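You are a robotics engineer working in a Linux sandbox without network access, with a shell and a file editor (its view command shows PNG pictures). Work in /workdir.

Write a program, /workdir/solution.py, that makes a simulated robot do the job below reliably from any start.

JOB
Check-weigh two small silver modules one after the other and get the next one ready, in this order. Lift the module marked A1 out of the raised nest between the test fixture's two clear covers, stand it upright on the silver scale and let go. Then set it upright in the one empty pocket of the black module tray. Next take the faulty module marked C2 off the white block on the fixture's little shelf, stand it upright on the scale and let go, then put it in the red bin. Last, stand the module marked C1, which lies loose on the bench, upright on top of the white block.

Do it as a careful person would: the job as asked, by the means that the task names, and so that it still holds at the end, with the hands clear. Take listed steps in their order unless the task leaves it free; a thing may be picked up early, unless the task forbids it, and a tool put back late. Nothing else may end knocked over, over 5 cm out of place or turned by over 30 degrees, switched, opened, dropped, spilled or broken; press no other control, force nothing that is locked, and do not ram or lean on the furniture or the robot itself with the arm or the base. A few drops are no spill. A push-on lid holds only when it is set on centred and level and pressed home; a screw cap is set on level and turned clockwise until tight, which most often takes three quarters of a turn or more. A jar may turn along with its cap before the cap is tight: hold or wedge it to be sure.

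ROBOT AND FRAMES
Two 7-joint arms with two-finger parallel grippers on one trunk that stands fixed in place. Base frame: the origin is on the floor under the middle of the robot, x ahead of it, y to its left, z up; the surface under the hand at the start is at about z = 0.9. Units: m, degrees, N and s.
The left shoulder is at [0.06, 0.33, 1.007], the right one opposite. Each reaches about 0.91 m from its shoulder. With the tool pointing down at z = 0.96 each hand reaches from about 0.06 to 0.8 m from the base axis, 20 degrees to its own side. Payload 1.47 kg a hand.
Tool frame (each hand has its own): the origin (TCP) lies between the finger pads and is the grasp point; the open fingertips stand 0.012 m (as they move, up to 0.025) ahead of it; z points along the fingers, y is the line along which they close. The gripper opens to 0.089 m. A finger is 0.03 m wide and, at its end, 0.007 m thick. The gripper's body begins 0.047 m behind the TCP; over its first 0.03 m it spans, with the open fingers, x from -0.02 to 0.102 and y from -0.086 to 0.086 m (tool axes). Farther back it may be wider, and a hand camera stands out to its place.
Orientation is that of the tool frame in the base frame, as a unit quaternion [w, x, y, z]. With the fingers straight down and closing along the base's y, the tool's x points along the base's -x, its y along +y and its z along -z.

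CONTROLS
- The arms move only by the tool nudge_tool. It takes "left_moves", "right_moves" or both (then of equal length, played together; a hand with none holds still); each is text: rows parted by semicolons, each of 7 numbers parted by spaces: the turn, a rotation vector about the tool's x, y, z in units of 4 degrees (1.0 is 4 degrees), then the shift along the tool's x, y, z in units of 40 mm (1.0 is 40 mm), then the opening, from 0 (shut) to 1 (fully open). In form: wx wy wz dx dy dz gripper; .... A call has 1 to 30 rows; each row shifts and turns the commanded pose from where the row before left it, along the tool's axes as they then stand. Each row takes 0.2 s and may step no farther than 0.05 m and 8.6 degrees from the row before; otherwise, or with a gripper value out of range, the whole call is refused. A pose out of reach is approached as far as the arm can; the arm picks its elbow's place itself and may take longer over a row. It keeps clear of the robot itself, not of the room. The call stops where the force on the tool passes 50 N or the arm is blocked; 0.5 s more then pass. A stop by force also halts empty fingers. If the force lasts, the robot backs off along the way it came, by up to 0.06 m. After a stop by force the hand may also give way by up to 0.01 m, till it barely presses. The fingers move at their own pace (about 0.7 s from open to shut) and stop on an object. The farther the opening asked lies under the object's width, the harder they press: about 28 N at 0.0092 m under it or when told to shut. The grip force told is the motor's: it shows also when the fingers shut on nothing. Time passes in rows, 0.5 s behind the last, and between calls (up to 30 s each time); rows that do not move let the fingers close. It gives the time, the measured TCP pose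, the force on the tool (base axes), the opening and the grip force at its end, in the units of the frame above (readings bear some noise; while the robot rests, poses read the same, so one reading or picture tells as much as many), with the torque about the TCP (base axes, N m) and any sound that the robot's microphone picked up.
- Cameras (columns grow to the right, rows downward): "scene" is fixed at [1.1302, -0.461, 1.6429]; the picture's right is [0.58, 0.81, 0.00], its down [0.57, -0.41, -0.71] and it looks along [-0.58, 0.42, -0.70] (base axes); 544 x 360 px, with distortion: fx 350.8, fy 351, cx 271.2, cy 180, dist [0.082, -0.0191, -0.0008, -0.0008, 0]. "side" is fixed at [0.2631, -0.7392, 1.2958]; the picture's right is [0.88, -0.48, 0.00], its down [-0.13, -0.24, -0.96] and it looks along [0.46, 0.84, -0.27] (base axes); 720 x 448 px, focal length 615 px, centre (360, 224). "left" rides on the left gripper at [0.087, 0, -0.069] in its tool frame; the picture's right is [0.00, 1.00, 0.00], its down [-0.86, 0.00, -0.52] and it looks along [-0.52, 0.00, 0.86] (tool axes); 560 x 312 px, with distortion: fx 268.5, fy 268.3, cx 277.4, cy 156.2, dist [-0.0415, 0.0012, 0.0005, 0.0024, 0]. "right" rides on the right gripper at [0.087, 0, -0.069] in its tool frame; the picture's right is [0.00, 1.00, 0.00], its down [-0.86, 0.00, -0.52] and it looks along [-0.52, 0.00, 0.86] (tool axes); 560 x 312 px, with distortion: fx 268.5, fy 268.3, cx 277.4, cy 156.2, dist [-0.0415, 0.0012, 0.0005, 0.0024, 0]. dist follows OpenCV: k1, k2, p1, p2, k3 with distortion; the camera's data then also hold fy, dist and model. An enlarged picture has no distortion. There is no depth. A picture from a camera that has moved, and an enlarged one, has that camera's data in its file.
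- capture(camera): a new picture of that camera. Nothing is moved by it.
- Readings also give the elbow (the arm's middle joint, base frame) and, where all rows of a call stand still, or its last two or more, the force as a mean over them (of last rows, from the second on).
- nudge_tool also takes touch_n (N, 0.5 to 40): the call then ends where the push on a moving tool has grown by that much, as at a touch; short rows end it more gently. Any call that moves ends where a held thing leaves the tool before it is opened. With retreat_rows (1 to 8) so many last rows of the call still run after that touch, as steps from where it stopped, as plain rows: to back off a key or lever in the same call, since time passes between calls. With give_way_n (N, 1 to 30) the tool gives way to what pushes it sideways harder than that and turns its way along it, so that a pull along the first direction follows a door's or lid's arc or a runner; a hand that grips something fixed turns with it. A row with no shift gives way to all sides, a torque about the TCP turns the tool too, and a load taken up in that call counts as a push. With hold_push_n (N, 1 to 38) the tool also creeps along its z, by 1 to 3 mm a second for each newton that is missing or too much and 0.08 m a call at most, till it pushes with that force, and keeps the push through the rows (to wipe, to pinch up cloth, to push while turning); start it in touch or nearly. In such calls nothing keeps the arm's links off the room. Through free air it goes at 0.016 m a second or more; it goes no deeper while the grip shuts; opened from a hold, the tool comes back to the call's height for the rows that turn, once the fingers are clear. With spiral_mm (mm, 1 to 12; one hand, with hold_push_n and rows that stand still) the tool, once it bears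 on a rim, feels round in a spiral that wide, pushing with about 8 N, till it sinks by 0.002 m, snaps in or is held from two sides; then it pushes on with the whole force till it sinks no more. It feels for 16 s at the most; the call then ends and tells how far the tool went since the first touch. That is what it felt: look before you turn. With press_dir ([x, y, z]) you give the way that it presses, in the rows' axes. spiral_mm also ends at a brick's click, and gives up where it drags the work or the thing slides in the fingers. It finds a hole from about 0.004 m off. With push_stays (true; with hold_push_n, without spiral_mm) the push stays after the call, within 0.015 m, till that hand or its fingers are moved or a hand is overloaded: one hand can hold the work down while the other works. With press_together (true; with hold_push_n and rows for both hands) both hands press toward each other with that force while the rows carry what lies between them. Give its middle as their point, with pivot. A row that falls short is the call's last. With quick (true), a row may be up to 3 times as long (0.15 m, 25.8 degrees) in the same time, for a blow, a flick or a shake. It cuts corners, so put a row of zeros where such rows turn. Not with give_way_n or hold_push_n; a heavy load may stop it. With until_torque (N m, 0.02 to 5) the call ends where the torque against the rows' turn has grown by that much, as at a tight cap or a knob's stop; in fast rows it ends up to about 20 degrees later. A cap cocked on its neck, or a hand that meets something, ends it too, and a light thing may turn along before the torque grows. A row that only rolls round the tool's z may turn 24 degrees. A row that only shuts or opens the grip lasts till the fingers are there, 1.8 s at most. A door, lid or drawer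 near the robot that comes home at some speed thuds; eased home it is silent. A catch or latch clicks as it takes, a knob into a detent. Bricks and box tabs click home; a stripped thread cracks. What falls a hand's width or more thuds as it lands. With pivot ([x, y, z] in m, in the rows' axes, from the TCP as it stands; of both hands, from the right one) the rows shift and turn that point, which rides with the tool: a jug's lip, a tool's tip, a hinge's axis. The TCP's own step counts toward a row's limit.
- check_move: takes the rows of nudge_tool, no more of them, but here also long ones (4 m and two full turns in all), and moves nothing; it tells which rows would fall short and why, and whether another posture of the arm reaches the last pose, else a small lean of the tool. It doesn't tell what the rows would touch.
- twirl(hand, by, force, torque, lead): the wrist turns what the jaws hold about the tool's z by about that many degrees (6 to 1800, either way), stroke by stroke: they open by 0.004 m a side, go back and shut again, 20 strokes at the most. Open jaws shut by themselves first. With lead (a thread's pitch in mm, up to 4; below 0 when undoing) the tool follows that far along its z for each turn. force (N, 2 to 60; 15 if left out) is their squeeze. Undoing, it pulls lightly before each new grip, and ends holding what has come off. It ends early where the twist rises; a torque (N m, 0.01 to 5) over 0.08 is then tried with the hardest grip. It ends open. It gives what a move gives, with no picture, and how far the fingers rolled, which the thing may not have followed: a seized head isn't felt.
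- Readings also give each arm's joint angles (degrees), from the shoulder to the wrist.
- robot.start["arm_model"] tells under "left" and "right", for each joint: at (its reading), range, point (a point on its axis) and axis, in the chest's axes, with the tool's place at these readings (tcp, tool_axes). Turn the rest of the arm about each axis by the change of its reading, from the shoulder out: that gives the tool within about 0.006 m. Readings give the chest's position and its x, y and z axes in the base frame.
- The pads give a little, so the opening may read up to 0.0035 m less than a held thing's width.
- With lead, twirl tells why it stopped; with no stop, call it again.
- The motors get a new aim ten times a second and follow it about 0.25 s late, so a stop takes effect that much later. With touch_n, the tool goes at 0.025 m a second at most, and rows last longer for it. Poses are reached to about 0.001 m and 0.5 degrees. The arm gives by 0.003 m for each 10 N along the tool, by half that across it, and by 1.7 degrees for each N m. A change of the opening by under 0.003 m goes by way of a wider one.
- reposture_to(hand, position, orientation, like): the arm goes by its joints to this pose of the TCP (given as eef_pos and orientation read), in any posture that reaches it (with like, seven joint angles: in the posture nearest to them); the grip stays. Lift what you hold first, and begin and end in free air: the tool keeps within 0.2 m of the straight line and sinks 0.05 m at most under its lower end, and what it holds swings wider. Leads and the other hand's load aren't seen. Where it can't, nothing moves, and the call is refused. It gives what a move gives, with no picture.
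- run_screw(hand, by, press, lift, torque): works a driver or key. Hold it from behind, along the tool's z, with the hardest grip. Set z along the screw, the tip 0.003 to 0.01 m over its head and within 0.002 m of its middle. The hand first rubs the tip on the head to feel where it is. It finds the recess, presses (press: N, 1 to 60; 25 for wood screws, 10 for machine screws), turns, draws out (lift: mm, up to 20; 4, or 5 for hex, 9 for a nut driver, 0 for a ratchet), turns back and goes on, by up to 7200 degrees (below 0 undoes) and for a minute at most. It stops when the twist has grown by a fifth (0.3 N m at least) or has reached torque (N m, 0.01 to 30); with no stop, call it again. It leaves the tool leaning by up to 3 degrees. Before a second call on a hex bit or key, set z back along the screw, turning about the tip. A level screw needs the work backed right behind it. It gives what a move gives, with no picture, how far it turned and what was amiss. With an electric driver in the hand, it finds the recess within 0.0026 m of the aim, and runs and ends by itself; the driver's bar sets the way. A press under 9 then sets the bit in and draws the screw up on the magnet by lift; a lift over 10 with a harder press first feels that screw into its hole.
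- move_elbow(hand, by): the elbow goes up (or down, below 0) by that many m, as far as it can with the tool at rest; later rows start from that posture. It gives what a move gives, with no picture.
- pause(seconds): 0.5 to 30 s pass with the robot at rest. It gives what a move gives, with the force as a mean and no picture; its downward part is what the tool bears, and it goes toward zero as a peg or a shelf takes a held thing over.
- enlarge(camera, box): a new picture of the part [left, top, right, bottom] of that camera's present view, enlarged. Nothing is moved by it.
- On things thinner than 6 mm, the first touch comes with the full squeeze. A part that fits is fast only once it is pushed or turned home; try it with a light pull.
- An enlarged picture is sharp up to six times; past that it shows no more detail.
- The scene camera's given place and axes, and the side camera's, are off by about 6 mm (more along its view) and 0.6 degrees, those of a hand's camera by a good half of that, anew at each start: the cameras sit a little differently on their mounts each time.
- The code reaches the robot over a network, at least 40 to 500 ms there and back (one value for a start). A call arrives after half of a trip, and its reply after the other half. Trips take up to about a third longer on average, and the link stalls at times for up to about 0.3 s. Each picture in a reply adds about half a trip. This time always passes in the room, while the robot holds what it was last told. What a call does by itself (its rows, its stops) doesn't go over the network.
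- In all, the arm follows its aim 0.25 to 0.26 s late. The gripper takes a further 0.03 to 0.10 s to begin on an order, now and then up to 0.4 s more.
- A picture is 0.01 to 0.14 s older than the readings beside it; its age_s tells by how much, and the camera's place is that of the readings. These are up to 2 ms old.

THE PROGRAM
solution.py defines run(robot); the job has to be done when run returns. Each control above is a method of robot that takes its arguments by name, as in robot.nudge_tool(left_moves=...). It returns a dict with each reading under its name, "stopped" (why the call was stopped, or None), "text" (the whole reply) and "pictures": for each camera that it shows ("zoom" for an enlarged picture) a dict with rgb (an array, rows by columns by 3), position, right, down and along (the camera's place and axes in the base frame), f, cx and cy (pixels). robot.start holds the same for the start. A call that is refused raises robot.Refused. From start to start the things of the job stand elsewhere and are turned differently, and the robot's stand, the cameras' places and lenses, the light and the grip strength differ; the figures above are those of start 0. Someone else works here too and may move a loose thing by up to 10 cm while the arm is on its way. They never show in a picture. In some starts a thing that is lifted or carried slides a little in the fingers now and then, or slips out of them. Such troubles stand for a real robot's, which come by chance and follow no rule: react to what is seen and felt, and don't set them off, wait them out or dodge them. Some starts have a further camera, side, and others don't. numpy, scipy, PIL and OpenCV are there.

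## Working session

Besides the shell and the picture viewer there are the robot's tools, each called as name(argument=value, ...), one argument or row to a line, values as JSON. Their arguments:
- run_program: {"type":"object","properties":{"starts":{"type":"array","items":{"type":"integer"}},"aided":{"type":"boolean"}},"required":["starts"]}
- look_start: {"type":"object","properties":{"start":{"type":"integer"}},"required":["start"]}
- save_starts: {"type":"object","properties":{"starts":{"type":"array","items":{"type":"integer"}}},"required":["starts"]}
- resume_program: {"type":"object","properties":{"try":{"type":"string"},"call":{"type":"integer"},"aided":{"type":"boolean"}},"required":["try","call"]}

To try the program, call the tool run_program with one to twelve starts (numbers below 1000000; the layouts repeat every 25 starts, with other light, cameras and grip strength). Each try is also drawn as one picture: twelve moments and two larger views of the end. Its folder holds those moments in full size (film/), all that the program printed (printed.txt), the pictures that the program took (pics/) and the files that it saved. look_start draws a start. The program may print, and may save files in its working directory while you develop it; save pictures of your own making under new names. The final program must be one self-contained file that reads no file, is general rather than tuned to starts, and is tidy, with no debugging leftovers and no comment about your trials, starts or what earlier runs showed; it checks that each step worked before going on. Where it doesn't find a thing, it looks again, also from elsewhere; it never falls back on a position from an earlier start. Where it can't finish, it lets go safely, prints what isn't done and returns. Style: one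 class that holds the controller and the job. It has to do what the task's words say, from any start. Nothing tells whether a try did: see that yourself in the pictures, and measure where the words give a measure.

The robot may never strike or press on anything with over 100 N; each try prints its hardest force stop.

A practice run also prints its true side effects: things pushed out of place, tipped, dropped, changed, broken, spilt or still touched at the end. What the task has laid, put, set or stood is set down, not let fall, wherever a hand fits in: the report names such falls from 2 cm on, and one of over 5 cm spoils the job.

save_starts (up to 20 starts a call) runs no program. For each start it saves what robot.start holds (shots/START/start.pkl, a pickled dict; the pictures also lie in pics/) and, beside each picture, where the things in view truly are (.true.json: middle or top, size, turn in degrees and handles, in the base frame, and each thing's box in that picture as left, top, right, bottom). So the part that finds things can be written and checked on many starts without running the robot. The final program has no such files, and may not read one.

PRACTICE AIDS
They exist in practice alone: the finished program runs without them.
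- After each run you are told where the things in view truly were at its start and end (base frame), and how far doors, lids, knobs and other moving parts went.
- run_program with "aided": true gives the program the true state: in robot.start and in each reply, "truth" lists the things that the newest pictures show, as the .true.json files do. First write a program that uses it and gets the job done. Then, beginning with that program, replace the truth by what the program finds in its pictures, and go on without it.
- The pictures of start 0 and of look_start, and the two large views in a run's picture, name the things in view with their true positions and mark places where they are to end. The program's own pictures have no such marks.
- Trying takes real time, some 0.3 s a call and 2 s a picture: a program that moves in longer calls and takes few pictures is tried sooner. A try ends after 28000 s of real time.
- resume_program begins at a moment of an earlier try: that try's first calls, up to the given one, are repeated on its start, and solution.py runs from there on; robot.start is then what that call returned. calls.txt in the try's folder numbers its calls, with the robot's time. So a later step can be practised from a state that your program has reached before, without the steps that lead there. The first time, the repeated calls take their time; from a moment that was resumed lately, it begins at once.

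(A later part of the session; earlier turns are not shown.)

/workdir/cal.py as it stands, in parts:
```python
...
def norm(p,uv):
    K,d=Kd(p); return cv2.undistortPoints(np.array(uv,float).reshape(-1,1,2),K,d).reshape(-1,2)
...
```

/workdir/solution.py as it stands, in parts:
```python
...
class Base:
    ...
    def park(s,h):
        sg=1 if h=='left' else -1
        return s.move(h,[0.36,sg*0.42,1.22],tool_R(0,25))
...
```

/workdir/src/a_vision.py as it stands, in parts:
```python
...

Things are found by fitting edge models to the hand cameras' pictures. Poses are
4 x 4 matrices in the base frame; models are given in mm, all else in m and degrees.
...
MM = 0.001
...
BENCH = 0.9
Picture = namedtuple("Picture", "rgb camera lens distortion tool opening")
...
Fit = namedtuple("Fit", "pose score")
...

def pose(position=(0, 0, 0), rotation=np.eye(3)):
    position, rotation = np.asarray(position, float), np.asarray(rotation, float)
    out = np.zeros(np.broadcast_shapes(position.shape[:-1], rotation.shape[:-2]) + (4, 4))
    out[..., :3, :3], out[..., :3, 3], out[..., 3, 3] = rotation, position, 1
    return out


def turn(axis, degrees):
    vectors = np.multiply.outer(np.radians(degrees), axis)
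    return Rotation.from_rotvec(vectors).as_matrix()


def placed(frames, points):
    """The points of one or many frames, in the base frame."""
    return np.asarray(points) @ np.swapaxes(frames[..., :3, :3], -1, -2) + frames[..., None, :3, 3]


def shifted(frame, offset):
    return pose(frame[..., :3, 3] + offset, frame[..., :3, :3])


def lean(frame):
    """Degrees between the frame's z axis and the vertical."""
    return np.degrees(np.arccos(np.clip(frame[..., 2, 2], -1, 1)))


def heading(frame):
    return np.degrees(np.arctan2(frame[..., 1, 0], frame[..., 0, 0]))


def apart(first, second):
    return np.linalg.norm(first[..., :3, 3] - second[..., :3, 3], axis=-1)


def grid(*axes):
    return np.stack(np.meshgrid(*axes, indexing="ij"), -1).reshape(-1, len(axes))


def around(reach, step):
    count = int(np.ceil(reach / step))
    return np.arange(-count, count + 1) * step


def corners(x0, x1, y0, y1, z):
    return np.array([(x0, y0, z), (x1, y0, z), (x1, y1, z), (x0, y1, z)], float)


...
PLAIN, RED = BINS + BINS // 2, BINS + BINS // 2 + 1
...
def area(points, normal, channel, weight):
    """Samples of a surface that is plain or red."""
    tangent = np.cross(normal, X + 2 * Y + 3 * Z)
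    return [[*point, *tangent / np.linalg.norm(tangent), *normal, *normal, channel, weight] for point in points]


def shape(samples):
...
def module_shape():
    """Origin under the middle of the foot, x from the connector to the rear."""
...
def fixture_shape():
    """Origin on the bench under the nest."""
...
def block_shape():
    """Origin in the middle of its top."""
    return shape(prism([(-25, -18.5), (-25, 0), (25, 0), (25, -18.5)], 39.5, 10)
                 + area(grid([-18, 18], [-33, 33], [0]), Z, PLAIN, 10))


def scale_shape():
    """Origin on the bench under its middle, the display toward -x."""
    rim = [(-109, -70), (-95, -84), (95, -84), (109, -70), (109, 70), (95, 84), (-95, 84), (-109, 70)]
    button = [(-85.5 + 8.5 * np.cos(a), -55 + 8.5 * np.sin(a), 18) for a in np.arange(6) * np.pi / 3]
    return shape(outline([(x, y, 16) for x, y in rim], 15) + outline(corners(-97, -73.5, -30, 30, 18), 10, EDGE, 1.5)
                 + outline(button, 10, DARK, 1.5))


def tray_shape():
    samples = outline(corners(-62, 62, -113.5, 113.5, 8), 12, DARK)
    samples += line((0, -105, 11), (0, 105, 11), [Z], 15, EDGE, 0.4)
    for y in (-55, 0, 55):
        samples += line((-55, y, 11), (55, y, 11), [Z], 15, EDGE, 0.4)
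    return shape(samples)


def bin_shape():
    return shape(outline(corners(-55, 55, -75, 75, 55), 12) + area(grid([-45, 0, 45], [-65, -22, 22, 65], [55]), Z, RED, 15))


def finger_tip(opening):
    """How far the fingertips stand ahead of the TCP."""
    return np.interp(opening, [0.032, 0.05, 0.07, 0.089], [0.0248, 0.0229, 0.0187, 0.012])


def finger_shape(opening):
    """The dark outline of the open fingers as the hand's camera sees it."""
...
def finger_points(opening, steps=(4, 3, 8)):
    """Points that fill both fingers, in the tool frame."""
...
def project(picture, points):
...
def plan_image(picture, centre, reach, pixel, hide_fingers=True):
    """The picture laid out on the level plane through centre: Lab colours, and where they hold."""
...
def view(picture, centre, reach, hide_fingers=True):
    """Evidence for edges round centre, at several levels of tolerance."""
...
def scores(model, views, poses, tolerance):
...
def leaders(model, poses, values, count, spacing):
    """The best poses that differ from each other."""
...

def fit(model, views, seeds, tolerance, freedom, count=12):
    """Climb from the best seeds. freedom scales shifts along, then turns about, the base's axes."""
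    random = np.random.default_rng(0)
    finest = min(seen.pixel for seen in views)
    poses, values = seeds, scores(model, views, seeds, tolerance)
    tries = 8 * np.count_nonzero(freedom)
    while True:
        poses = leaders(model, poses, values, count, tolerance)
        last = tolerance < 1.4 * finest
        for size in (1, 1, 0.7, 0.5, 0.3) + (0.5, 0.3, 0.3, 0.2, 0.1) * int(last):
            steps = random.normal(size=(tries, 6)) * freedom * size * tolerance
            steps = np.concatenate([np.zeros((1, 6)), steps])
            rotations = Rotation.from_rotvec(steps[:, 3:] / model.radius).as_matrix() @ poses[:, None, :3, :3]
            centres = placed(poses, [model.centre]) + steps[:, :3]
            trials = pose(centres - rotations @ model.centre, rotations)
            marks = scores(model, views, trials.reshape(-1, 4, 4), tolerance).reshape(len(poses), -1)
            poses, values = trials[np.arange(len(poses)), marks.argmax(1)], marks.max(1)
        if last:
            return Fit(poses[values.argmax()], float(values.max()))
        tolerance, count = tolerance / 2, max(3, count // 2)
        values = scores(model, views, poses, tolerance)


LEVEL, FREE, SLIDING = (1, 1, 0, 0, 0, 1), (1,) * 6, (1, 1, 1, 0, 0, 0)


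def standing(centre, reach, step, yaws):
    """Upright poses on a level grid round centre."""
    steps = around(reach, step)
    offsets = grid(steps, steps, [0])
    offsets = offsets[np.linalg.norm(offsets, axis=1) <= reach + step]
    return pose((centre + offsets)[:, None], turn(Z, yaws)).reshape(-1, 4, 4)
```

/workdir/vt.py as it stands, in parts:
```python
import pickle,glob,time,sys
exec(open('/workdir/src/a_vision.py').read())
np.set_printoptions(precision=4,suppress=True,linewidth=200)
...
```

View /workdir/v/a.png

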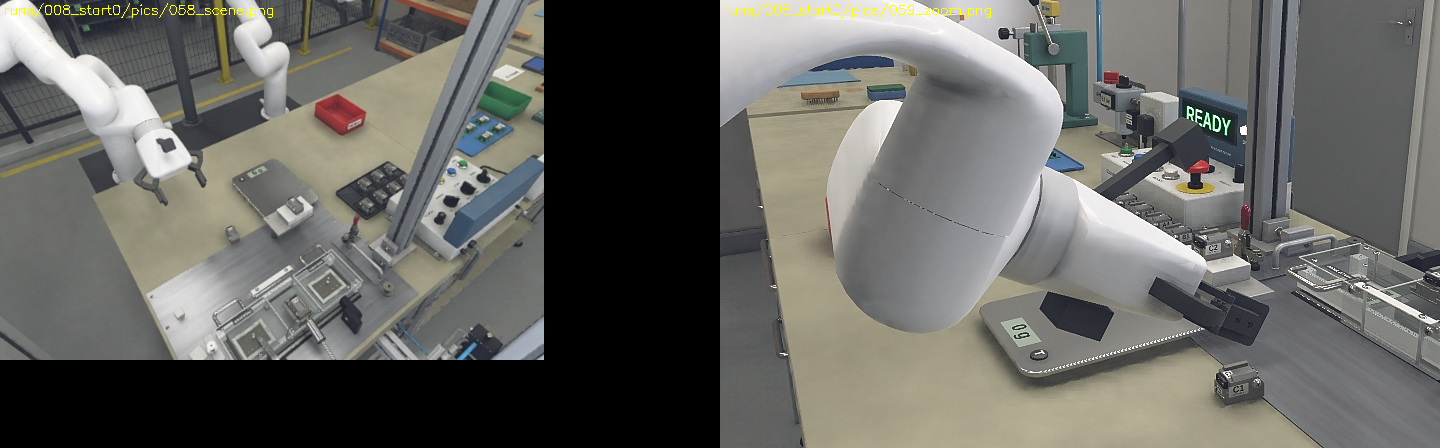

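```bash
cd /workdir; python - <<'E'
s=open('src/a_vision.py').read()
a=s.index('def fit(')
s=s[:a]+'''def fit(model, views, seeds, tolerance, freedom, count=12):
    """Climb from the best seeds. Each row of freedom is an allowed shift and turn, in base axes."""
    random = np.random.default_rng(0)
    finest = max(0.5 * MM, min(seen.pixel for seen in views))
    poses, values = seeds, scores(model, views, seeds, tolerance)
    while True:
        poses = leaders(model, poses, values, count, tolerance)
        last = tolerance < 1.4 * finest
        for size in (1, 1, 0.7, 0.5, 0.3) + (0.5, 0.3, 0.3, 0.2, 0.1) * int(last):
            steps = random.normal(size=(8 * len(freedom), len(freedom))) @ freedom * size * tolerance
            steps[0] = 0
            rotations = Rotation.from_rotvec(steps[:, 3:] / model.radius).as_matrix() @ poses[:, None, :3, :3]
            centres = placed(poses, [model.centre]) + steps[:, :3]
            trials = pose(centres - rotations @ model.centre, rotations)
            marks = scores(model, views, trials.reshape(-1, 4, 4), tolerance).reshape(len(poses), -1)
            poses, values = trials[np.arange(len(poses)), marks.argmax(1)], marks.max(1)
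        if last:
            return Fit(poses[values.argmax()], float(values.max()))
        tolerance, count = tolerance / 2, max(3, count // 2)
        values = scores(model, views, poses, tolerance)


FREE = np.eye(6)
LEVEL, SLIDING = FREE[[0, 1, 5]], FREE[:3]


def disc(reach, step):
    steps = around(reach, step)
    offsets = grid(steps, steps, [0])
    return offsets[np.linalg.norm(offsets, axis=1) <= reach + step / 2]


def scattered(frame, reach, step, turns):
    """Copies of a pose, shifted on the level and turned about the vertical."""
    return pose((frame[:3, 3] + disc(reach, step))[:, None], turn(Z, turns) @ frame[:3, :3]).reshape(-1, 4, 4)


def changes(before, after):
    """Points a little above the bench where two pictures from one place differ."""
    centre, pixel = np.append(after.camera[:2, 3], BENCH + 0.015), 2 * MM
    (old, old_usable, corner), (new, new_usable, _) = (plan_image(p, centre, 0.4, pixel) for p in (before, after))
    usable = old_usable * new_usable > 0
    new[..., 0] *= np.median(old[usable][:, 0] / (new[usable][:, 0] + 1e-3))
    new -= np.median((new - old)[usable], axis=0)
    kernel = np.ones((3, 3), np.uint8)
    excess = np.maximum(np.maximum(new - cv2.dilate(old, kernel), cv2.erode(old, kernel) - new), 0)
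    differs = np.clip(np.linalg.norm(excess * np.float32([1, 2, 2]), axis=2) / 12 - 0.3, 0, 1) * usable
    share = cv2.GaussianBlur(differs.astype(np.float32), (0, 0), 5)
    peaks = np.argwhere((share > 0.1) & (share == cv2.dilate(share, np.ones((21, 21), np.uint8))))
    return [corner + pixel * np.append(peak, 0) for peak in peaks]


'''
open('src/a_vision.py','w').write(s)
E
cat > src/b_world.py <<'E'
# ---------------------------------------------------------------- the things of the job

Thing = namedtuple("Thing", "model distance sure solids")
Site = namedtuple("Site", "middle turns slack")
Plan = namedtuple("Plan", "hand grip width goal final")

# Solids are boxes (x0, x1, y0, y1, top); a later one replaces the earlier ones that it covers.
THINGS = {
    "fixture": Thing(fixture_shape(), 0.38, 0.13, [
        (-247, 114, -238, 257, 3), (-175, -140, -220, -185, 20), (-231, -168, 74, 191, 55),
        (-104, -66, -157, 155, 42), (-75, 60, -240, -157, 45), (-68, 46, -157, 155, 49),
        (-88, -73, -66, 50, 58), (-26, 25, -21, 21, 51), (-26, -21, -13, 13, 57), (-20, 20, -13, 13, 46),
        (28, 114, -40, 25, 75), (35, 100, 55, 215, 85), (-5, 100, -112, -60, 100), (-120, 50, 185, 310, 75),
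        (-25, 25, -310, -190, 75), (-90, 200, 360, 700, 130), (-35, 40, 270, 360, 700), (-35, 40, -380, -300, 700)]),
    "scale": Thing(scale_shape(), 0.33, 0.16, [(-110, 110, -85, 85, 18.5)]),
    "tray": Thing(tray_shape(), 0.30, 0.16, [(-62, 62, -113, 113, 11)]),
    "bin": Thing(bin_shape(), 0.33, 0.22, [(-56, 56, -76, 76, 55), (-49, 49, -69, 69, 2)]),
    "block": Thing(block_shape(), 0.24, 0.13, [(-25, 25, -40, 40, 0)]),
}
NEST, BLOCK_TOP = (0, 0, 0.046), (-0.199, 0.1495, 0.073)
POCKETS = grid([-0.03, 0.03], [-0.0825, -0.0275, 0.0275, 0.0825], [0.004])
SITES = {
    "scale": Site((0.012, 0, 0.0185), range(0, 360, 30), (0.045, 0.05)),
    "tray": Site(None, (0, 180), (0.011, 0.012)),
    "bin": Site((0, 0, 0.002), (0, 90, 180, 270), (0.05, 0.07)),
    "block": Site((0, 0, 0), (0, 180), (0.012, 0.024)),
}

MODULE = module_shape()
MIDDLE, SCREW = np.array([0, 0, 0.0125]), np.array([0.0117, 0, 0.0155])
HULL = MM * np.concatenate([
    grid([-19.6, -7, 7, 20], [-12.6, 0, 12.6], [0, 12.5]), grid([-14.6, 0, 13.6], [-12.6, 12.6], [23.1]),
    grid([-11.4, 0, 12.5], [-9.7, 9.7], [27.5]), grid([-20], [-8.4, 8.4], [21.5]), grid([11.7], [-16, 16], [15.5])])
# Per axis that the fingers may close on: the width gripped, the overall width, and the faces to grip.
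GRIPS = {1: (0.025, 0.032, MM * grid(range(-18, 19, 3), [0], range(2, 23, 3))),
         0: (0.039, 0.040, MM * grid([0], range(-11, 12, 2), range(1, 13, 2)))}
# Ways that a module can rest, by the number of further regrasps that each needs.
RESTS = [(1, np.eye(3)), (2, turn(X, 90)), (2, turn(X, -90)), (2, turn(Y, -90)), (3, turn(X, 180))]
FREE_SPOT = shape(area(grid(around(50, 10), around(50, 10), [0]), Z, PLAIN, 1))

MAP_CORNER, MAP_CELL, MAP_SIZE = np.array([0.0, -0.9]), 2 * MM, (600, 900)


def relief(solids):
    """A map of heights from pairs of a frame and its boxes."""
    heights = np.full(MAP_SIZE, BENCH, np.float32)
    for frame, boxes in solids:
        layer = np.zeros_like(heights)
        for box in boxes:
            ring = placed(frame, corners(*box) * MM)
            cells = ((ring[:, :2] - MAP_CORNER) / MAP_CELL).round().astype(np.int32)
            cv2.fillConvexPoly(layer, cells[:, ::-1].copy(), float(ring[0, 2]))
        heights = np.maximum(heights, layer)
    return heights


def widened(heights, by):
    size = 2 * round(by / MAP_CELL) + 1
    return cv2.dilate(heights, np.ones((size, size), np.uint8))


def height_at(heights, points):
    cells = np.clip(np.rint((points[..., :2] - MAP_CORNER) / MAP_CELL).astype(int), 0, np.subtract(MAP_SIZE, 1))
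    return heights[cells[..., 0], cells[..., 1]]


def clearance(heights, frames, points):
    """How far each frame could sink before one of its points touches."""
    points = placed(frames, points)
    return (points[..., 2] - height_at(heights, points)).min(-1)


def middle_of(modules):
    return placed(modules, [MIDDLE])[..., 0, :]


def every_rotation():
    """Rotations about 15 degrees apart."""
    index = np.arange(180) + 0.5
    angles = grid(np.arange(0, 360, 15), index)
    tips = np.degrees(np.arccos(1 - 2 * angles[:, 1] / len(index)))
    return turn(Z, angles[:, 0]) @ turn(Y, tips) @ turn(Z, 137.508 * angles[:, 1])


# ---------------------------------------------------------------- the arms

SIDES = {"left": 1, "right": -1}
FLIP = np.diag([1.0, -1, -1])
FULL_OPENING = 0.089
CAMERA_PLACE, CAMERA_AXIS = np.array([0.087, 0, -0.069]), np.array([-0.515, 0, 0.857])
LOOKOUTS = [("right", (0.46, -0.16)), ("right", (0.72, -0.16)), ("left", (0.68, 0.2)), ("left", (0.42, 0.36))]


def tool_rotation(yaw, tilt):
    """Fingers down, then tilted forward; the camera is on the far side."""
    return turn(Z, yaw) @ turn(Y, -tilt) @ FLIP


def tool_angles(rotations):
    """Yaw, tilt and roll."""
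    return Rotation.from_matrix(rotations @ FLIP).as_euler("ZYX", degrees=True) * (1, -1, 1)


def swing(start, goal, fractions):
    """Tool rotations between two poses that never pass through a half turn of yaw."""
    first, last = tool_angles(start[:3, :3]), tool_angles(goal[:3, :3])
    angles = first + np.multiply.outer(fractions, last - first)
    return Rotation.from_euler("ZYX", angles * (1, -1, 1), degrees=True).as_matrix() @ FLIP


def turn_between(first, second):
    return np.degrees(Rotation.from_matrix(first[:3, :3].T @ second[:3, :3]).magnitude())


def stretch(hand, tools):
    """Distance from the shoulder to the wrist's bend."""
    axis = tools[..., :3, 2]
    wrist = tools[..., :3, 3] - 0.247 * axis - (0.06, 0.33 * SIDES[hand], 1.007)
    along = np.sum(wrist * axis, -1)
    return np.hypot(along, np.linalg.norm(wrist - along[..., None] * axis, axis=-1) - 0.076)


def in_reach(hand, tools):
    return np.abs(stretch(hand, tools) - 0.415) < 0.215


def hand_points(opening):
    """Points on the fingers, the gripper's body and the wrist, in the tool frame."""
    body = grid(np.linspace(-0.02, 0.102, 7), np.linspace(-0.086, 0.086, 10), [-0.047])
    rings = [np.column_stack([radius * np.cos(angles), radius * np.sin(angles), np.full(len(angles), depth)])
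             for radius, depth in ((0.045, -0.09), (0.05, -0.14), (0.115, -0.195), (0.115, -0.24), (0.115, -0.29))
             for angles in [np.linspace(0, 2 * np.pi, round(radius * 300), endpoint=False)]]
    return np.concatenate([finger_points(opening), body, *rings])


def rows_along(start, poses, opening, step, turn_step):
    """The rows of a move from start through the poses."""
    rows = []
    for goal in poses:
        count = max(1, int(np.ceil(max(apart(start, goal) / step, turn_between(start, goal) / turn_step) - 1e-6)))
        spin = Rotation.from_matrix(start[:3, :3].T @ goal[:3, :3]).as_rotvec(degrees=True) / count
        shift = start[:3, :3].T @ (goal[:3, 3] - start[:3, 3]) / count
        for _ in range(count):
            rows.append([*spin / 4, *shift / 0.04, opening / FULL_OPENING])
            shift = Rotation.from_rotvec(-spin, degrees=True).apply(shift)
        start = goal
    return [" ".join(f"{value:.5f}" for value in row) for row in rows]


def route(hand, heights, start, goal, points, margin, floor):
    """Tool poses from over start to over goal that keep the points low, but margin above everything."""
    begin, end = start[:3, 3], goal[:3, 3]
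    length = np.linalg.norm((end - begin)[:2])
    fractions = np.linspace(0, 1, 3 + int(max(length / 0.012, turn_between(start, goal) / 3)))
    rotations, best = swing(start, goal, fractions), (np.inf, None)
    for bulge in disc(min(0.12, length / 2), 0.03):
        positions = begin + np.outer(fractions, end - begin) + np.outer(1 - np.abs(2 * fractions - 1), bulge)
        travelled = np.append(0, np.cumsum(np.linalg.norm(np.diff(positions[:, :2], axis=0), axis=1)))
        needed = positions[:, 2] + margin - clearance(heights, pose(positions, rotations), points)
        gaps = np.maximum(np.abs(travelled - travelled[:, None]) - 0.025, 0)
        positions[:, 2] = np.maximum((needed - 1.2 * gaps).max(1), floor(positions, rotations))
        path = pose(positions, rotations)
        cost = positions[:, 2].mean() + positions[:, 2].max() / 2 + travelled[-1] / 8 + np.mean(~in_reach(hand, path))
        best = min(best, (cost, path), key=lambda entry: entry[0])
    return best[1]


def grip_rotations(module):
    """Tool rotations that close on the module's sides or ends, each with that axis."""
    for axis in GRIPS:
        for closing in (module[:3, axis], -module[:3, axis]):
            if abs(closing[2]) < 0.65:
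                down = (closing * closing[2] - Z) / np.sqrt(1 - closing[2] ** 2)
                for tilt in range(-30, 61, 3):
                    yield axis, np.column_stack([np.cross(closing, down), closing, down]) @ turn(Y, tilt)


def best_grip(heights, module, goal, axis, rotation):
    """The tool's pose in the module's frame that holds most of it and is clear at both ends, and its cost."""
    _, overall, faces = GRIPS[axis]
    rotation = module[:3, :3].T @ rotation
    grips = pose(MIDDLE + grid(around(0.018, 1.5 * MM), [0], np.arange(-30, -6) * MM) @ rotation.T, rotation)
    inverse = np.linalg.inv(grips)
    if axis == 1:
        screw = placed(inverse, [SCREW])[:, 0]
        off_pad = np.hypot(np.maximum(np.abs(screw[:, 0]) - 0.015, 0), np.maximum(screw[:, 2] - finger_tip(0), 0))
        grips, inverse = grips[off_pad > 0.006], inverse[off_pad > 0.006]
    local = placed(inverse, faces)
    on_pad = np.clip((0.015 - np.abs(local[..., 0])) / 0.003, 0, 1) * np.clip((0.0245 - local[..., 2]) / 0.003, 0, 1)
    weights = np.exp(-np.sum((faces - MIDDLE) ** 2, 1) / (2 * 0.011 ** 2))
    held = on_pad @ weights / weights.sum()
    grips, held = grips[held > 0.14], held[held > 0.14]
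    if not len(grips):
        return None, np.inf
    room = np.minimum(clearance(heights, module @ grips, hand_points(overall + 0.014)),
                      clearance(heights, goal @ grips, hand_points(overall + 0.008)))
    costs = 80 * (1 - held) + 40 * np.maximum(0.0035 - room, 0) / MM
    return grips[costs.argmin()], costs.min()


E
cat > src/c_job.py <<'E'
# ---------------------------------------------------------------- the job

STEPS = [("A1", "scale"), ("A1", "tray"), ("C2", "scale"), ("C2", "bin"), ("C1", "block")]
LIKELY, SURE, SURE_FALLEN = 0.2, 0.28, 0.24


class CheckWeighing:
    """Looks, plans and moves; one hand works at a time while the other is parked."""

    def __init__(self, robot):
        self.robot = robot
        self.reply = robot.start
        self.opening = dict.fromkeys(SIDES, FULL_OPENING)
        self.correction = dict.fromkeys(SIDES, np.eye(4))
        self.posture = {}
        self.working = None
        self.holding = False
        self.things = {}
        self.modules = {}
        self.pocket = None
        self.first_survey = []

    def run(self):
        done = 0
        try:
            self.set_up()
            for name, place in STEPS:
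                self.deliver(name, place)
                done += 1
            for name, place in dict(STEPS[:-1]).items():
                self.deliver(name, place)
            print("Done: A1 and C2 are weighed, A1 is in the tray, C2 in the bin and C1 on the block.")
        except (RuntimeError, self.robot.Refused) as trouble:
            left = ", ".join(f"{name} to the {place}" for name, place in STEPS[done:])
            print(f"Not done: {left or 'the last check'}. Stopped because {trouble}.")
        self.withdraw()

    def set_up(self):
        """Turn the cameras toward the work, survey the bench and find everything."""
        for hand, side in SIDES.items():
            quarter = 90 * side * np.sign(self.reply[f"{hand}_joint angles"][6])
            self.move(hand, [pose((0.36, 0.36 * side, 1.22), tool_rotation(quarter, 0)), self.parked(hand)])
            self.posture[hand] = list(self.reply[f"{hand}_joint angles"])
        pictures = self.survey()
        for hand in SIDES:
            self.calibrate(hand, [p for p, (owner, _) in zip(pictures, LOOKOUTS) if owner == hand])
        self.first_survey = [self.corrected(hand, p) for p, (hand, _) in zip(pictures, LOOKOUTS)]
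        views = self.wide_views(self.first_survey)
        for name in ("fixture", "scale", "tray", "bin"):
            self.things[name] = self.search_bench(name, views)
        self.find("fixture")
        self.things["block"] = self.things["fixture"] @ pose(BLOCK_TOP)
        self.modules = {"A1": self.things["fixture"] @ pose(NEST), "C2": self.things["block"]}
        self.locate("C1")
        self.find_empty_pocket()

    def deliver(self, name, place):
        """Move the module until it is seen resting at its place."""
        for _ in range(10):
            self.find(place)
            self.locate(name)
            if self.rests_at(name, place):
                print(f"{name} rests at the {place}.")
                return
            self.transfer(name, place)
        raise RuntimeError(f"{name} did not come to rest at the {place}")

    def withdraw(self):
        """Set down what is held and park."""
        if self.holding:
            tool = self.tool(self.working)
            self.move(self.working, [shifted(tool, (BENCH - tool[2, 3]) * Z)], step=0.004, touch=3)
            self.let_go(self.working, self.reply[f"{self.working}_opening"] + 0.014)
        self.use(None)

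    # ------------------------------------------------------------ what is where

    def heights(self, without=()):
        solids = [(frame, THINGS[name].solids) for name, frame in self.things.items()]
        for module in [*self.tray_modules(), *(m for name, m in self.modules.items() if name not in without)]:
            yaw = heading(module) if abs(module[2, 0]) < 0.7 else 0
            frame = pose(module[:3, 3], turn(Z, yaw))
            points = placed(np.linalg.inv(frame) @ module, HULL) / MM
            low, high = points.min(0), points.max(0)
            solids.append((frame, [(low[0], high[0], low[1], high[1], high[2])]))
        if self.pocket is not None:
            x, y, z = self.pocket / MM
            solids[list(self.things).index("tray")] = (
                self.things["tray"], THINGS["tray"].solids + [(x - 20, x + 20, y - 13, y + 13, z)])
        return relief(solids)

    def tray_modules(self):
        if "tray" not in self.things:
            return []
        return [self.things["tray"] @ pose(p) for p in POCKETS if not np.array_equal(p, self.pocket)]

    def apart_from_others(self, name, points, axes=2):
        """Which points lie clear of the other modules."""
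        others = middle_of(np.array(self.tray_modules() + [m for key, m in self.modules.items() if key != name]))
        return np.linalg.norm((points[..., None, :] - others)[..., :axes], axis=-1).min(-1) > 0.022

    def site(self, place):
        return self.things[place] @ pose(SITES[place].middle or self.pocket)

    def rests_at(self, name, place):
        local = np.linalg.inv(self.site(place)) @ self.modules[name]
        inside = np.all(np.abs(middle_of(local)[:2]) < SITES[place].slack)
        if place == "bin":
            return inside and middle_of(local)[2] < 0.03
        return inside and lean(local) < 8 and abs(local[2, 3]) < 0.005

    # ------------------------------------------------------------ cameras

    def read_picture(self, hand, data):
        axes = Rotation.from_matrix(np.column_stack([data["right"], data["down"], data["along"]])).as_matrix()
        lens = np.array([data["f"], data.get("fy", data["f"]), data["cx"], data["cy"]])
        return self.corrected(hand, Picture(data["rgb"], pose(data["position"], axes), lens,
                                            data.get("dist", np.zeros(5)), self.tool(hand),
                                            self.reply[f"{hand}_opening"]))

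    def corrected(self, hand, picture):
        return picture._replace(camera=picture.tool @ self.correction[hand] @ np.linalg.inv(picture.tool)
                                @ picture.camera)

    def capture(self, hand):
        return self.read_picture(hand, self.robot.capture(camera=hand)["pictures"][hand])

    def enlarge(self, hand, picture, point):
        """An enlarged picture of the part of the present view round point."""
        size = np.array(picture.rgb.shape[1::-1])
        half = size / 2 * min(1, 0.13 * picture.lens[0] / np.linalg.norm(point - picture.camera[:3, 3]) / size[1])
        middle = np.clip(project(picture, point), half, size - half)
        box = [int(value) for value in (*(middle - half), *(middle + half))]
        return self.read_picture(hand, self.robot.enlarge(camera=hand, box=box)["pictures"]["zoom"])

    def calibrate(self, hand, pictures):
        """Correct the camera's given place by where it sees its own fingers."""
        results = []
        for picture in pictures:
            model, steps = finger_shape(picture.opening), around(0.01, 0.002)
            seen = view(picture, placed(picture.tool, [model.centre])[0], 0.075, hide_fingers=False)
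            found = fit(model, [seen], shifted(picture.tool, grid(steps, steps, steps)), 0.0016, SLIDING)
            results.append((found.score, np.linalg.inv(found.pose) @ picture.tool))
        score, correction = max(results, key=lambda result: result[0])
        if score > 0.3:
            self.correction[hand] = correction

    def look(self, point, distance, offset=(0, 0, 0), hand=None):
        """Bring a camera over point and take a picture; returns the hand and the picture."""
        heights = widened(self.heights(), 0.015)
        if self.holding:
            hand = self.working
        options = []
        for side in [hand] if hand else SIDES:
            for yaw, tilt in grid([0, -25, 25], [31, 22, 37, 43, 49, 55]):
                rotation = tool_rotation(yaw, tilt)
                tool = pose(point + np.array(offset) - rotation @ (distance * CAMERA_AXIS + CAMERA_PLACE), rotation)
                rise = max(0, 0.03 - clearance(heights, tool, hand_points(FULL_OPENING)))
                tool = shifted(tool, rise * Z)
                if rise < 0.1 and in_reach(side, tool):
                    crossing = max(0, -SIDES[side] * tool[1, 3])
                    cost = abs(tilt - 31) + abs(yaw) + 200 * rise + 60 * crossing + 6 * (side != self.working)
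                    options.append((cost, side, tool))
        if not options:
            raise RuntimeError("a place that had to be looked at is out of reach")
        _, hand, tool = min(options, key=lambda option: option[0])
        self.travel(hand, tool, FULL_OPENING)
        return hand, self.capture(hand)

    def survey(self, offset=(0, 0, 0)):
        return [self.look(np.append(spot, BENCH), 0.43, offset, hand)[1] for hand, spot in LOOKOUTS]

    @staticmethod
    def wide_views(pictures):
        return [view(p, np.append(p.camera[:2, 3] + (0.04, 0), BENCH + 0.02), 0.38) for p in pictures]

    # ------------------------------------------------------------ finding things

    @staticmethod
    def search_bench(name, views):
        yaws = np.arange(-90, 90, 12) if name == "bin" else around(28, 4 if name == "fixture" else 7)
        positions = grid(np.arange(0.25, 1.05, 0.016), np.arange(-0.55, 0.7, 0.016), [BENCH])
        seeds = pose(positions[:, None], turn(Z, yaws)).reshape(-1, 4, 4)
        return fit(THINGS[name].model, views, seeds, 0.012, LEVEL, 24).pose

    def find(self, name):
        """Update a thing's pose from close by, looking from other places if need be; returns the picture."""
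        thing = THINGS[name]
        reach = 0.03 if name == "block" else 0.12
        tolerance = thing.model.radius / 12
        for attempt, offset in enumerate([(-0.03, 0, 0), (-0.04, -0.07, 0), (-0.03, 0.07, 0), (-0.03, 0, 0)]):
            if attempt > 1 and name != "block" and not self.holding:
                self.things[name] = self.search_bench(name, self.wide_views(self.survey(offset)))
            centre = placed(self.things[name], [thing.model.centre])[0]
            _, picture = self.look(centre, thing.distance, offset)
            seen = view(picture, centre, reach + 2 * thing.model.radius)
            seeds = scattered(self.things[name], reach, tolerance, around(30, 6))
            found = fit(thing.model, [seen], seeds, tolerance, LEVEL, 24)
            if found.score > thing.sure:
                self.things[name] = found.pose
                return picture
        raise RuntimeError(f"the {name} was not found")

    def find_empty_pocket(self):
        for _ in range(3):
            picture = self.find("tray")
            seen = view(picture, self.things["tray"][:3, 3] + 0.02 * Z, 0.15)
            marks = [fit(MODULE, [seen], scattered(self.things["tray"] @ pose(p), 0.006, 0.003, around(180, 15)),
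                         0.002, LEVEL, 6).score for p in POCKETS]
            lowest, second = np.sort(marks)[:2]
            if lowest < min(LIKELY, 0.7 * second):
                self.pocket = POCKETS[np.argmin(marks)]
                return
        raise RuntimeError("the tray's empty pocket was not found")

    def locate(self, name):
        for spot in self.likely_spots(name):
            found = self.inspect(name, spot)
            if found is not None:
                self.modules[name] = found
                return
        raise RuntimeError(f"{name} was not found")

    def likely_spots(self, name):
        """Where the module may be: near its last place, where the bench has changed, or anywhere."""
        if name in self.modules:
            last = middle_of(self.modules.pop(name))
            _, picture = self.look(last, 0.26)
            found = self.upright_fit(name, [view(picture, last, 0.16)], last + disc(0.12, 0.004), 0.003)
            if found.score > LIKELY:
                yield middle_of(found.pose)
            pictures = self.survey()
            spots = [self.on_surface(after, point) for before, after in zip(self.first_survey, pictures)
                     for point in changes(before, after)]
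            tried = []
            for spot in sorted(spots, key=lambda spot: np.linalg.norm((spot - last)[:2]))[:8]:
                if self.apart_from_others(name, spot, 3) and all(np.linalg.norm(spot - t) > 0.015 for t in tried):
                    tried.append(spot)
                    yield spot
            yield self.on_surface(picture, last)
        else:
            pictures = self.first_survey
        yield from self.upright_spots(name, pictures)
        yield from self.upright_spots(name, self.survey((-0.05, 0.06, 0)))

    def upright_spots(self, name, pictures):
        views = self.wide_views(pictures)
        points = grid(np.arange(0.3, 0.85, 0.006), np.arange(-0.5, 0.55, 0.006), [BENCH])
        points = points[height_at(widened(self.heights(), 0.01), points) < BENCH + 0.02]
        for _ in range(3):
            spot = middle_of(self.upright_fit(name, views, points, 0.004).pose)
            yield spot
            points = points[np.linalg.norm((points - spot)[:, :2], axis=1) > 0.04]

    def on_surface(self, picture, point):
        """Where the line of sight through point comes down to a module's height."""
        eye = picture.camera[:3, 3]
        ray = eye + np.outer(np.linspace(0.5, 1.4, 300), point - eye)
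        return ray[np.argmax(ray[:, 2] < height_at(self.heights(), ray) + 0.014)]

    def upright_fit(self, name, views, points, tolerance):
        points = np.column_stack([points[:, :2], height_at(self.heights(self.modules), points)])
        points = points[self.apart_from_others(name, points)]
        if not len(points):
            return Fit(None, 0)
        seeds = pose(points[:, None], turn(Z, np.arange(0, 360, 15))).reshape(-1, 4, 4)
        return fit(MODULE, views, seeds, tolerance, LEVEL, 24)

    def inspect(self, name, spot):
        """The pose of a module near spot, from enlarged pictures; None if there is none."""
        views = []
        for offset in ((0, 0, 0), (0, 0.1, 0), (-0.05, -0.1, 0)):
            try:
                hand, picture = self.look(spot, 0.26, offset)
            except RuntimeError:
                continue
            views.append(view(self.enlarge(hand, picture, spot), spot, 0.065))
            if len(views) == 2:
                upright = self.upright_fit(name, views, spot + disc(0.021, 0.003), 0.002)
                if upright.score > SURE:
                    loose = fit(MODULE, views, upright.pose[None], 0.001, FREE)
                    return loose.pose if lean(loose.pose) > 6 and loose.score > 1.1 * upright.score else upright.pose
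        return self.fallen_fit(name, views, spot) if len(views) > 1 else None

    def fallen_fit(self, name, views, spot):
        rotations, heights = every_rotation(), self.heights()
        seeds = np.concatenate([shifted(poses, -np.outer(clearance(heights, poses, HULL), Z))
                                for offset in disc(0.02, 0.005)
                                for poses in [pose(spot + offset - rotations @ MIDDLE, rotations)]])
        on_clutter = height_at(widened(heights, 0.03), spot) > BENCH + 0.025
        for sunk in (0, 0.008, 0.016, 0.026) if on_clutter else (0,):
            found = fit(MODULE, views, shifted(seeds, -sunk * Z), 0.003, FREE, 120)
            if found.score > SURE_FALLEN and self.apart_from_others(name, middle_of(found.pose), 3):
                return found.pose
        return None

    # ------------------------------------------------------------ planning a transfer

    def free_spots(self, name):
        """The nearest patches of bare bench with room for a regrasp."""
        side = self.things["fixture"][1, 3]
        points = grid(np.arange(0.44, 0.61, 0.02), np.arange(side - 0.14, side + 0.6, 0.02), [BENCH])
        points = points[height_at(widened(self.heights([name]), 0.06), points) < BENCH + MM]
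        bare = scores(FREE_SPOT, self.wide_views(self.first_survey), pose(points), 0.002)
        order = np.argsort(np.linalg.norm(points - self.modules[name][:3, 3], axis=1) - 2 * bare)
        spots = []
        for point in points[order]:
            if len(spots) < 3 and all(np.linalg.norm(point - spot) > 0.07 for spot in spots):
                spots.append(point)
        return spots

    def options(self, name, goals, penalties, tips):
        """Ways to bring the module to one of the goals, as (cost, hand, axis, rotation, goal), best first."""
        module, out = self.modules[name], []
        for axis, rotation in grip_rotations(module):
            grip = pose(MIDDLE - 0.018 * module[:3, :3].T @ rotation[:, 2], module[:3, :3].T @ rotation)
            first = tool_angles(rotation)
            for tip in tips:
                ends = goals @ pose(rotation=turn(np.eye(3)[axis], tip))
                ends[:, 2, 3] += goals[:, 2, 3] - placed(ends, HULL)[..., 2].min(1)
                level = (np.abs(ends[:, 2, axis]) < 0.1) & ((ends @ grip)[:, 2, 2] < -0.49)
                if not level.any():
                    continue
                ends = ends[level]
                last = tool_angles((ends @ grip)[:, :3, :3])
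                costs = (penalties[level] + 1.5 * abs(tip) + 15 * (axis == 0)
                         + 0.25 * (abs(first[1] - 12) + np.abs(last[:, 1] - 12))
                         + 0.1 * (abs(first[0]) + np.abs(last[:, 0])))
                for hand, side in SIDES.items():
                    tools = np.stack(np.broadcast_arrays(module @ grip, ends @ grip))
                    possible = (in_reach(hand, tools) & in_reach(hand, shifted(tools, 0.045 * Z))).all(0)
                    possible &= (last[:, 1] > -31) & (np.maximum(abs(first[0]), np.abs(last[:, 0])) < 160)
                    effort = costs + 30 * np.maximum(-side * tools[..., 1, 3], 0).sum(0) + 3 * (hand != self.working)
                    out += [(effort[i], hand, axis, rotation, ends[i]) for i in np.flatnonzero(possible)]
        return sorted(out, key=lambda option: option[0])

    def plans(self, name, goals, penalties, tips, final):
        """Options with a clear grip, as (cost, plan), best first."""
        heights, plans = widened(self.heights([name]), MAP_CELL), []
        for cost, hand, axis, rotation, goal in self.options(name, goals, penalties, tips)[:1500]:
            if len(plans) > 25 and cost + 30 > min(entry[0] for entry in plans):
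                break
            grip, extra = best_grip(heights, self.modules[name], goal, axis, rotation)
            if grip is not None:
                plans.append((cost + extra, Plan(hand, grip, GRIPS[axis][:2], goal, final)))
        return sorted(plans, key=lambda entry: entry[0])

    def plan(self, name, place):
        """Straight to the place if that can be done; else to the bare bench, more upright than before."""
        goals = self.site(place) @ pose(rotation=turn(Z, SITES[place].turns))
        plans = self.plans(name, goals, np.zeros(len(goals)), [0], True)
        if not plans or plans[0][0] > 150:
            asides = [(pose(spot, turn(Z, yaw) @ rest), 90 * steps + 5 * rank)
                      for rank, spot in enumerate(self.free_spots(name))
                      for steps, rest in RESTS for yaw in (-45, 0, 45, 90, 135, 180, 225, 270)]
            if asides:
                goals, penalties = map(np.array, zip(*asides))
                plans += self.plans(name, goals, penalties, [0, -10, 10, -20, 20], False)
        for cost, plan in sorted(plans, key=lambda entry: entry[0])[:20]:
            if cost < 900 and self.can_follow(plan.hand, [self.modules[name] @ plan.grip, plan.goal @ plan.grip]):
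                return plan
        raise RuntimeError(f"{name} lies where it cannot be gripped")

    def can_follow(self, hand, tools):
        self.use(hand)
        path = [self.tool(hand)]
        for tool in tools:
            over, fractions = shifted(tool, 0.04 * Z), np.linspace(0, 1, 9)[1:]
            start = path[-1]
            path += [*pose(start[:3, 3] + np.outer(fractions, over[:3, 3] - start[:3, 3]),
                           swing(start, over, fractions)), tool, over]
        rows = rows_along(path[0], path[1:], self.opening[hand], 1, 90)
        return "fall short" not in self.robot.check_move(**{f"{hand}_moves": "; ".join(rows)})["text"]

    # ------------------------------------------------------------ handling a module

    def transfer(self, name, place):
        """One try at moving the module; what came of it is for the next look to tell."""
        plan = self.plan(name, place)
        if not self.pick(name, plan):
            return
        source, on_site = self.modules.pop(name), np.linalg.inv(self.site(place)) @ plan.goal
        for attempt in range(4):
            back = attempt == 3
            goal = source if back else self.site(place) @ on_site if plan.final else plan.goal
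            if not self.carry(plan, goal):
                break
            picture = self.capture(plan.hand)
            plan = plan._replace(grip=self.grip_seen(picture, plan.grip))
            if back or not plan.final or attempt > 0 or self.still_there(place, picture):
                if self.set_down(plan, goal, insist=back) or not self.holds(plan):
                    break
            if plan.final:
                self.find(place)
        self.modules[name] = self.tool(plan.hand) @ np.linalg.inv(plan.grip)
        self.let_go(plan.hand, plan.width[1] + 0.008)

    def pick(self, name, plan):
        """Come down round the module, checking on the way that it is still there, and grip it."""
        hand = plan.hand
        self.travel(hand, shifted(self.modules[name] @ plan.grip, 0.04 * Z), plan.width[1] + 0.014)
        if not self.follow(name, hand, 0.008):
            return False
        self.settle(hand, shifted(self.modules[name] @ plan.grip, 0.03 * Z))
        aim = self.modules[name] @ plan.grip
        self.move(hand, [aim], step=0.004, touch=4)
        if apart(self.tool(hand), aim) < 0.005 and self.follow(name, hand, 0.004):
            self.settle(hand, self.modules[name] @ plan.grip, touch=4)
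            self.set_opening(hand, 0)
            self.holding = self.holds(plan)
        if not self.holding:
            print(f"{name} was not where the hand came down; looking again.")
            self.let_go(hand, plan.width[1] + 0.014)
        return self.holding

    def follow(self, name, hand, reach):
        """Refine the module's pose from the hand's present view; False if it is gone."""
        module = self.modules[name]
        seen = view(self.capture(hand), middle_of(module), 0.05)
        found = fit(MODULE, [seen], scattered(module, reach, 0.002, around(8, 8)), 0.0015, LEVEL, 6)
        if found.score > 0.15:
            self.modules[name] = found.pose
        return found.score > 0.15

    def holds(self, plan):
        return plan.width[0] - 0.006 < self.reply[f"{plan.hand}_opening"] < plan.width[1] + 0.004

    def carry(self, plan, goal):
        """Lift the module and take it over goal by a low way; False if it left the fingers."""
        load = placed(np.linalg.inv(plan.grip), HULL)
        points = np.concatenate([hand_points(plan.width[0]), load])
        for _ in range(3):
            path = route(plan.hand, widened(self.heights(), 0.006), self.tool(plan.hand), goal @ plan.grip, points,
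                         0.012, lambda _, rotations: BENCH + 0.033 - (rotations[:, 2] @ load.T).min(1))
            arrived = self.move(plan.hand, [*path[:-1:2], path[-1]], step=0.025)
            if "left the tool" in (self.reply["stopped"] or "") or not self.holds(plan):
                print("The module slipped out of the fingers.")
                return False
            if arrived:
                return True
        raise RuntimeError("the arm could not carry the module to its place")

    def grip_seen(self, picture, grip):
        """The grip as the picture shows it, in case the module has slid between the pads."""
        expected = picture.tool @ np.linalg.inv(grip)
        middle, (across, closing, along) = middle_of(expected), picture.tool[:3, :3].T
        seen, steps = view(picture, middle, 0.05), around(0.009, 0.003)
        rotations = turn(closing, around(42, 7)) @ expected[:3, :3]
        middles = middle + grid(steps, steps) @ np.array([across, along])
        seeds = pose(middles[:, None] - rotations @ MIDDLE, rotations).reshape(-1, 4, 4)
        freedom = np.array([[*across, 0, 0, 0], [*along, 0, 0, 0], [*closing / 3, 0, 0, 0], [0, 0, 0, *closing]])
        slid = fit(MODULE, [seen], seeds, 0.002, freedom)
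        kept = fit(MODULE, [seen], expected[None], 0.0005, LEVEL)
        best = slid if slid.score > kept.score + 0.04 else kept
        return np.linalg.inv(best.pose) @ picture.tool if best.score > 0.15 else grip

    def still_there(self, place, picture):
        model, frame = THINGS[place].model, self.things[place]
        seen = view(picture, placed(frame, [model.centre])[0], 0.13)
        return fit(model, [seen], scattered(frame, 0.003, 0.003, [0]), 0.002, LEVEL).score > 0.07

    def set_down(self, plan, goal, insist):
        """Lower the module until it touches; False if that happens at the wrong height."""
        hand, aim = plan.hand, goal @ plan.grip
        start = self.tool(hand)
        above = shifted(aim, (start[2, 3] - aim[2, 3]) * Z)
        self.settle(hand, above)
        if self.move(hand, [shifted(aim, 0.008 * Z)], step=0.005, touch=3):
            self.settle(hand, shifted(aim, 0.006 * Z), touch=3)
            self.move(hand, [shifted(aim, -0.01 * Z)], step=0.001, touch=3)
        if insist or not self.holds(plan):
            return insist
        if self.reply["stopped"] and abs(self.tool(hand)[2, 3] - aim[2, 3]) < 0.007:
            return True
        print("The module did not touch down where it should; lifting it again.")
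        self.move(hand, [above], step=0.01)
        return False

    def let_go(self, hand, opening):
        self.set_opening(hand, min(opening, FULL_OPENING))
        self.holding = False
        self.move(hand, [shifted(self.tool(hand), 0.04 * Z)], step=0.01)

    # ------------------------------------------------------------ moving

    def tool(self, hand):
        w, x, y, z = self.reply[f"{hand}_orientation"]
        return pose(self.reply[f"{hand}_eef_pos"], Rotation.from_quat([x, y, z, w]).as_matrix())

    @staticmethod
    def parked(hand):
        return pose((0.36, 0.42 * SIDES[hand], 1.22), tool_rotation(0, 25))

    def move(self, hand, poses, step=0.04, touch=None):
        """Move through the poses; True if the last was reached without a stop."""
        rows = rows_along(self.tool(hand), poses, self.opening[hand], step, 8)
        guard = {"touch_n": touch} if touch else {}
        for start in range(0, len(rows), 30):
            self.reply = self.robot.nudge_tool(**{f"{hand}_moves": "; ".join(rows[start:start + 30])}, **guard)
            if self.reply["stopped"]:
                return False
        return apart(self.tool(hand), poses[-1]) < 0.008

    def settle(self, hand, goal, touch=None):
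        """Take out the few millimetres that a long move leaves."""
        for _ in range(3):
            tool = self.tool(hand)
            if apart(tool, goal) < 0.001 and turn_between(tool, goal) < 1:
                return
            if not self.move(hand, [goal], step=0.005, touch=touch):
                return

    def set_opening(self, hand, opening):
        self.opening[hand] = opening
        self.move(hand, [self.tool(hand)] * 2)

    def travel(self, hand, goal, opening):
        """Go to goal well clear of everything, the other hand parked."""
        self.use(hand)
        if not self.holding:
            self.opening[hand] = opening
        for _ in range(2):
            start = self.tool(hand)
            if apart(start, goal) < 0.01 and turn_between(start, goal) < 3:
                return
            path = route(hand, widened(self.heights(), 0.015), start, goal, hand_points(FULL_OPENING),
                         0.04, lambda positions, _: positions[:, 2])
            self.move(hand, [*path[:-1:3], path[-1], goal])

    def use(self, hand):
        """Make this the working hand, after parking the other in its usual posture."""
        other = self.working
        if other and other != hand:
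            self.travel(other, self.parked(other), FULL_OPENING)
            if np.abs(np.subtract(self.reply[f"{other}_joint angles"], self.posture[other])).max() > 60:
                try:
                    self.reply = self.robot.reposture_to(
                        hand=other, position=list(self.reply[f"{other}_eef_pos"]),
                        orientation=list(self.reply[f"{other}_orientation"]), like=self.posture[other])
                except self.robot.Refused:
                    pass
        self.working = hand


def run(robot):
    CheckWeighing(robot).run()
E
cat > src/d_log.py <<'E'


# ================= development wrapper (not part of the final program)
import pickle, time, traceback, builtins, sys
np.set_printoptions(precision=3, suppress=True, linewidth=200)
_LOG = open('log.txt', 'w')
def log(*a):
    builtins.print(*a, file=_LOG); _LOG.flush()
def print(*a):
    builtins.print(*a); log('PRINT', *a)
_fit = fit
_NAMES = {id(t.model): n for n, t in THINGS.items()}; _NAMES[id(MODULE)] = 'module'
def fit(model, views, seeds, tolerance, freedom, count=12):
    t = time.time(); f = _fit(model, views, seeds, tolerance, freedom, count)
    fr = sys._getframe(1); who = fr.f_code.co_name + '<' + fr.f_back.f_code.co_name
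    log('  fit', who, _NAMES.get(id(model), 'finger'), '%.3f' % f.score, f.pose[:3, 3].round(4), 'yaw %.0f lean %.0f' % (heading(f.pose), lean(f.pose)), 'v%d n%d %.1fs' % (len(views), len(seeds), time.time() - t))
    return f
class Dev(CheckWeighing):
    n = 0; was = {}
    def note(s, o):
        tr = o.get('truth')
        if not tr: return
        s.truth = tr
        for t in tr:
            if t['name'] != 'small silver module' and 'centre' in t and 'size' in t:
                c = np.array(t['centre']); k = t['name']
                if k in s.was and np.linalg.norm(c - s.was[k]) > 0.003: log('TRUE MOVED', k, s.was[k], '->', c, t.get('yaw'))
                s.was[k] = c
    def true_near(s, p):
        ms = [t for t in getattr(s, 'truth', []) if t['name'] == 'small silver module']
        if not ms: return ''
        t = min(ms, key=lambda t: np.linalg.norm(np.array(t['centre']) - p))
        return 'true %s yaw %.0f tilt %.0f err %s' % (t['centre'], t['yaw'] - 90, t['tilt'], ((p - np.array(t['centre'])) * 1000).round(1))
    def keep(s, o, hand, key):
        s.note(o); p = s.read_picture(hand, o['pictures'][key]); s.n += 1
        fr = sys._getframe(2); tag = fr.f_code.co_name + '_' + fr.f_back.f_code.co_name
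        pickle.dump(dict(p._asdict(), truth=o.get('truth'), hand=hand, things=s.things, modules=s.modules, pocket=s.pocket), open('q%03d_%s_%s.pkl' % (s.n, key[0], tag), 'wb'))
        log('  pic', s.n, key, tag)
        return p
    def capture(s, hand): return s.keep(s.robot.capture(camera=hand), hand, hand)
    def enlarge(s, hand, picture, point):
        size = np.array(picture.rgb.shape[1::-1])
        half = size / 2 * min(1, 0.13 * picture.lens[0] / np.linalg.norm(point - picture.camera[:3, 3]) / size[1])
        middle = np.clip(project(picture, point), half, size - half)
        box = [int(value) for value in (*(middle - half), *(middle + half))]
        return s.keep(s.robot.enlarge(camera=hand, box=box), hand, 'zoom')
    def move(s, hand, poses, step=0.04, touch=None):
        r = super().move(hand, poses, step, touch); st = s.reply['stopped']
        if not r or 'sound' in s.reply['text'] or 'thud' in s.reply['text']:
            log('  MOVE' if not (st and 'as much as was asked' in st) else '  touch', sys._getframe(1).f_code.co_name, hand, 'err', ((s.tool(hand)[:3, 3] - poses[-1][:3, 3]) * 1000).round(1), 'at', s.tool(hand)[:3, 3], '' if st and 'as much as was asked' in st else (st, np.round(s.reply[hand + '_joint angles']).astype(int), [l for l in s.reply['text'].split('\n') if 'sound' in l or 'thud' in l]), 'F', s.reply[hand + '_contact_force'], 't', s.reply['clock'])
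        return r
    def cen(s, m): return placed(m, [(0, 0, .0138)])[0]
    def locate(s, name):
        super().locate(name); m = s.modules[name]
        log('LOCATED', name, s.cen(m), 'yaw %.0f lean %.0f' % (heading(m), lean(m)), s.true_near(s.cen(m)), 't', s.reply['clock'])
    def plan(s, name, place):
        t = time.time(); p = super().plan(name, place); m = s.modules[name]
        log('PLAN', name, place, p.hand, 'final' if p.final else 'ASIDE', 'w', p.width[0], 'tool', tool_angles((m @ p.grip)[:3, :3]).round(), '->', tool_angles((p.goal @ p.grip)[:3, :3]).round(), 'goal', p.goal[:3, 3], 'lean %.0f' % lean(p.goal), 'tips', (placed(p.grip, [(-.015, 0, .0248), (.015, 0, .0248)]) * 1000).round(1).tolist(), '%.1fs' % (time.time() - t))
        return p
    def pick(s, name, plan):
        r = super().pick(name, plan); log('PICK', r, 'op', s.reply[plan.hand + '_opening'], s.true_near(s.cen(s.modules[name])), np.round(s.reply[plan.hand + '_joint angles']).astype(int)); return r
    def grip_seen(s, picture, grip):
        g = super().grip_seen(picture, grip); a, b = picture.tool @ np.linalg.inv(grip), picture.tool @ np.linalg.inv(g)
        log('INHAND shift', ((s.cen(b) - s.cen(a)) * 1000).round(1), 'turn %.0f' % turn_between(a, b), 'lean %.0f' % lean(b), s.true_near(s.cen(b))); return g
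    def run(s):
        try: super().run()
        except Exception: log(traceback.format_exc()); builtins.print(traceback.format_exc()[-600:])
        log('END t', s.reply['clock'], 'pictures', s.n)
def run(robot):
    Dev(robot).run()
E
cat > mk.sh <<'E'
#!/bin/bash
cd /workdir
if [ "$1" = final ]; then cat src/a_vision.py src/b_world.py src/c_job.py > solution.py
else cat src/a_vision.py src/b_world.py src/c_job.py src/d_log.py $1 > solution.py; fi
python -m py_compile solution.py
E
chmod +x mk.sh; ./mk.sh; python -c "
import solution" ; rm -f log.txt
```

```text
(no output)
```

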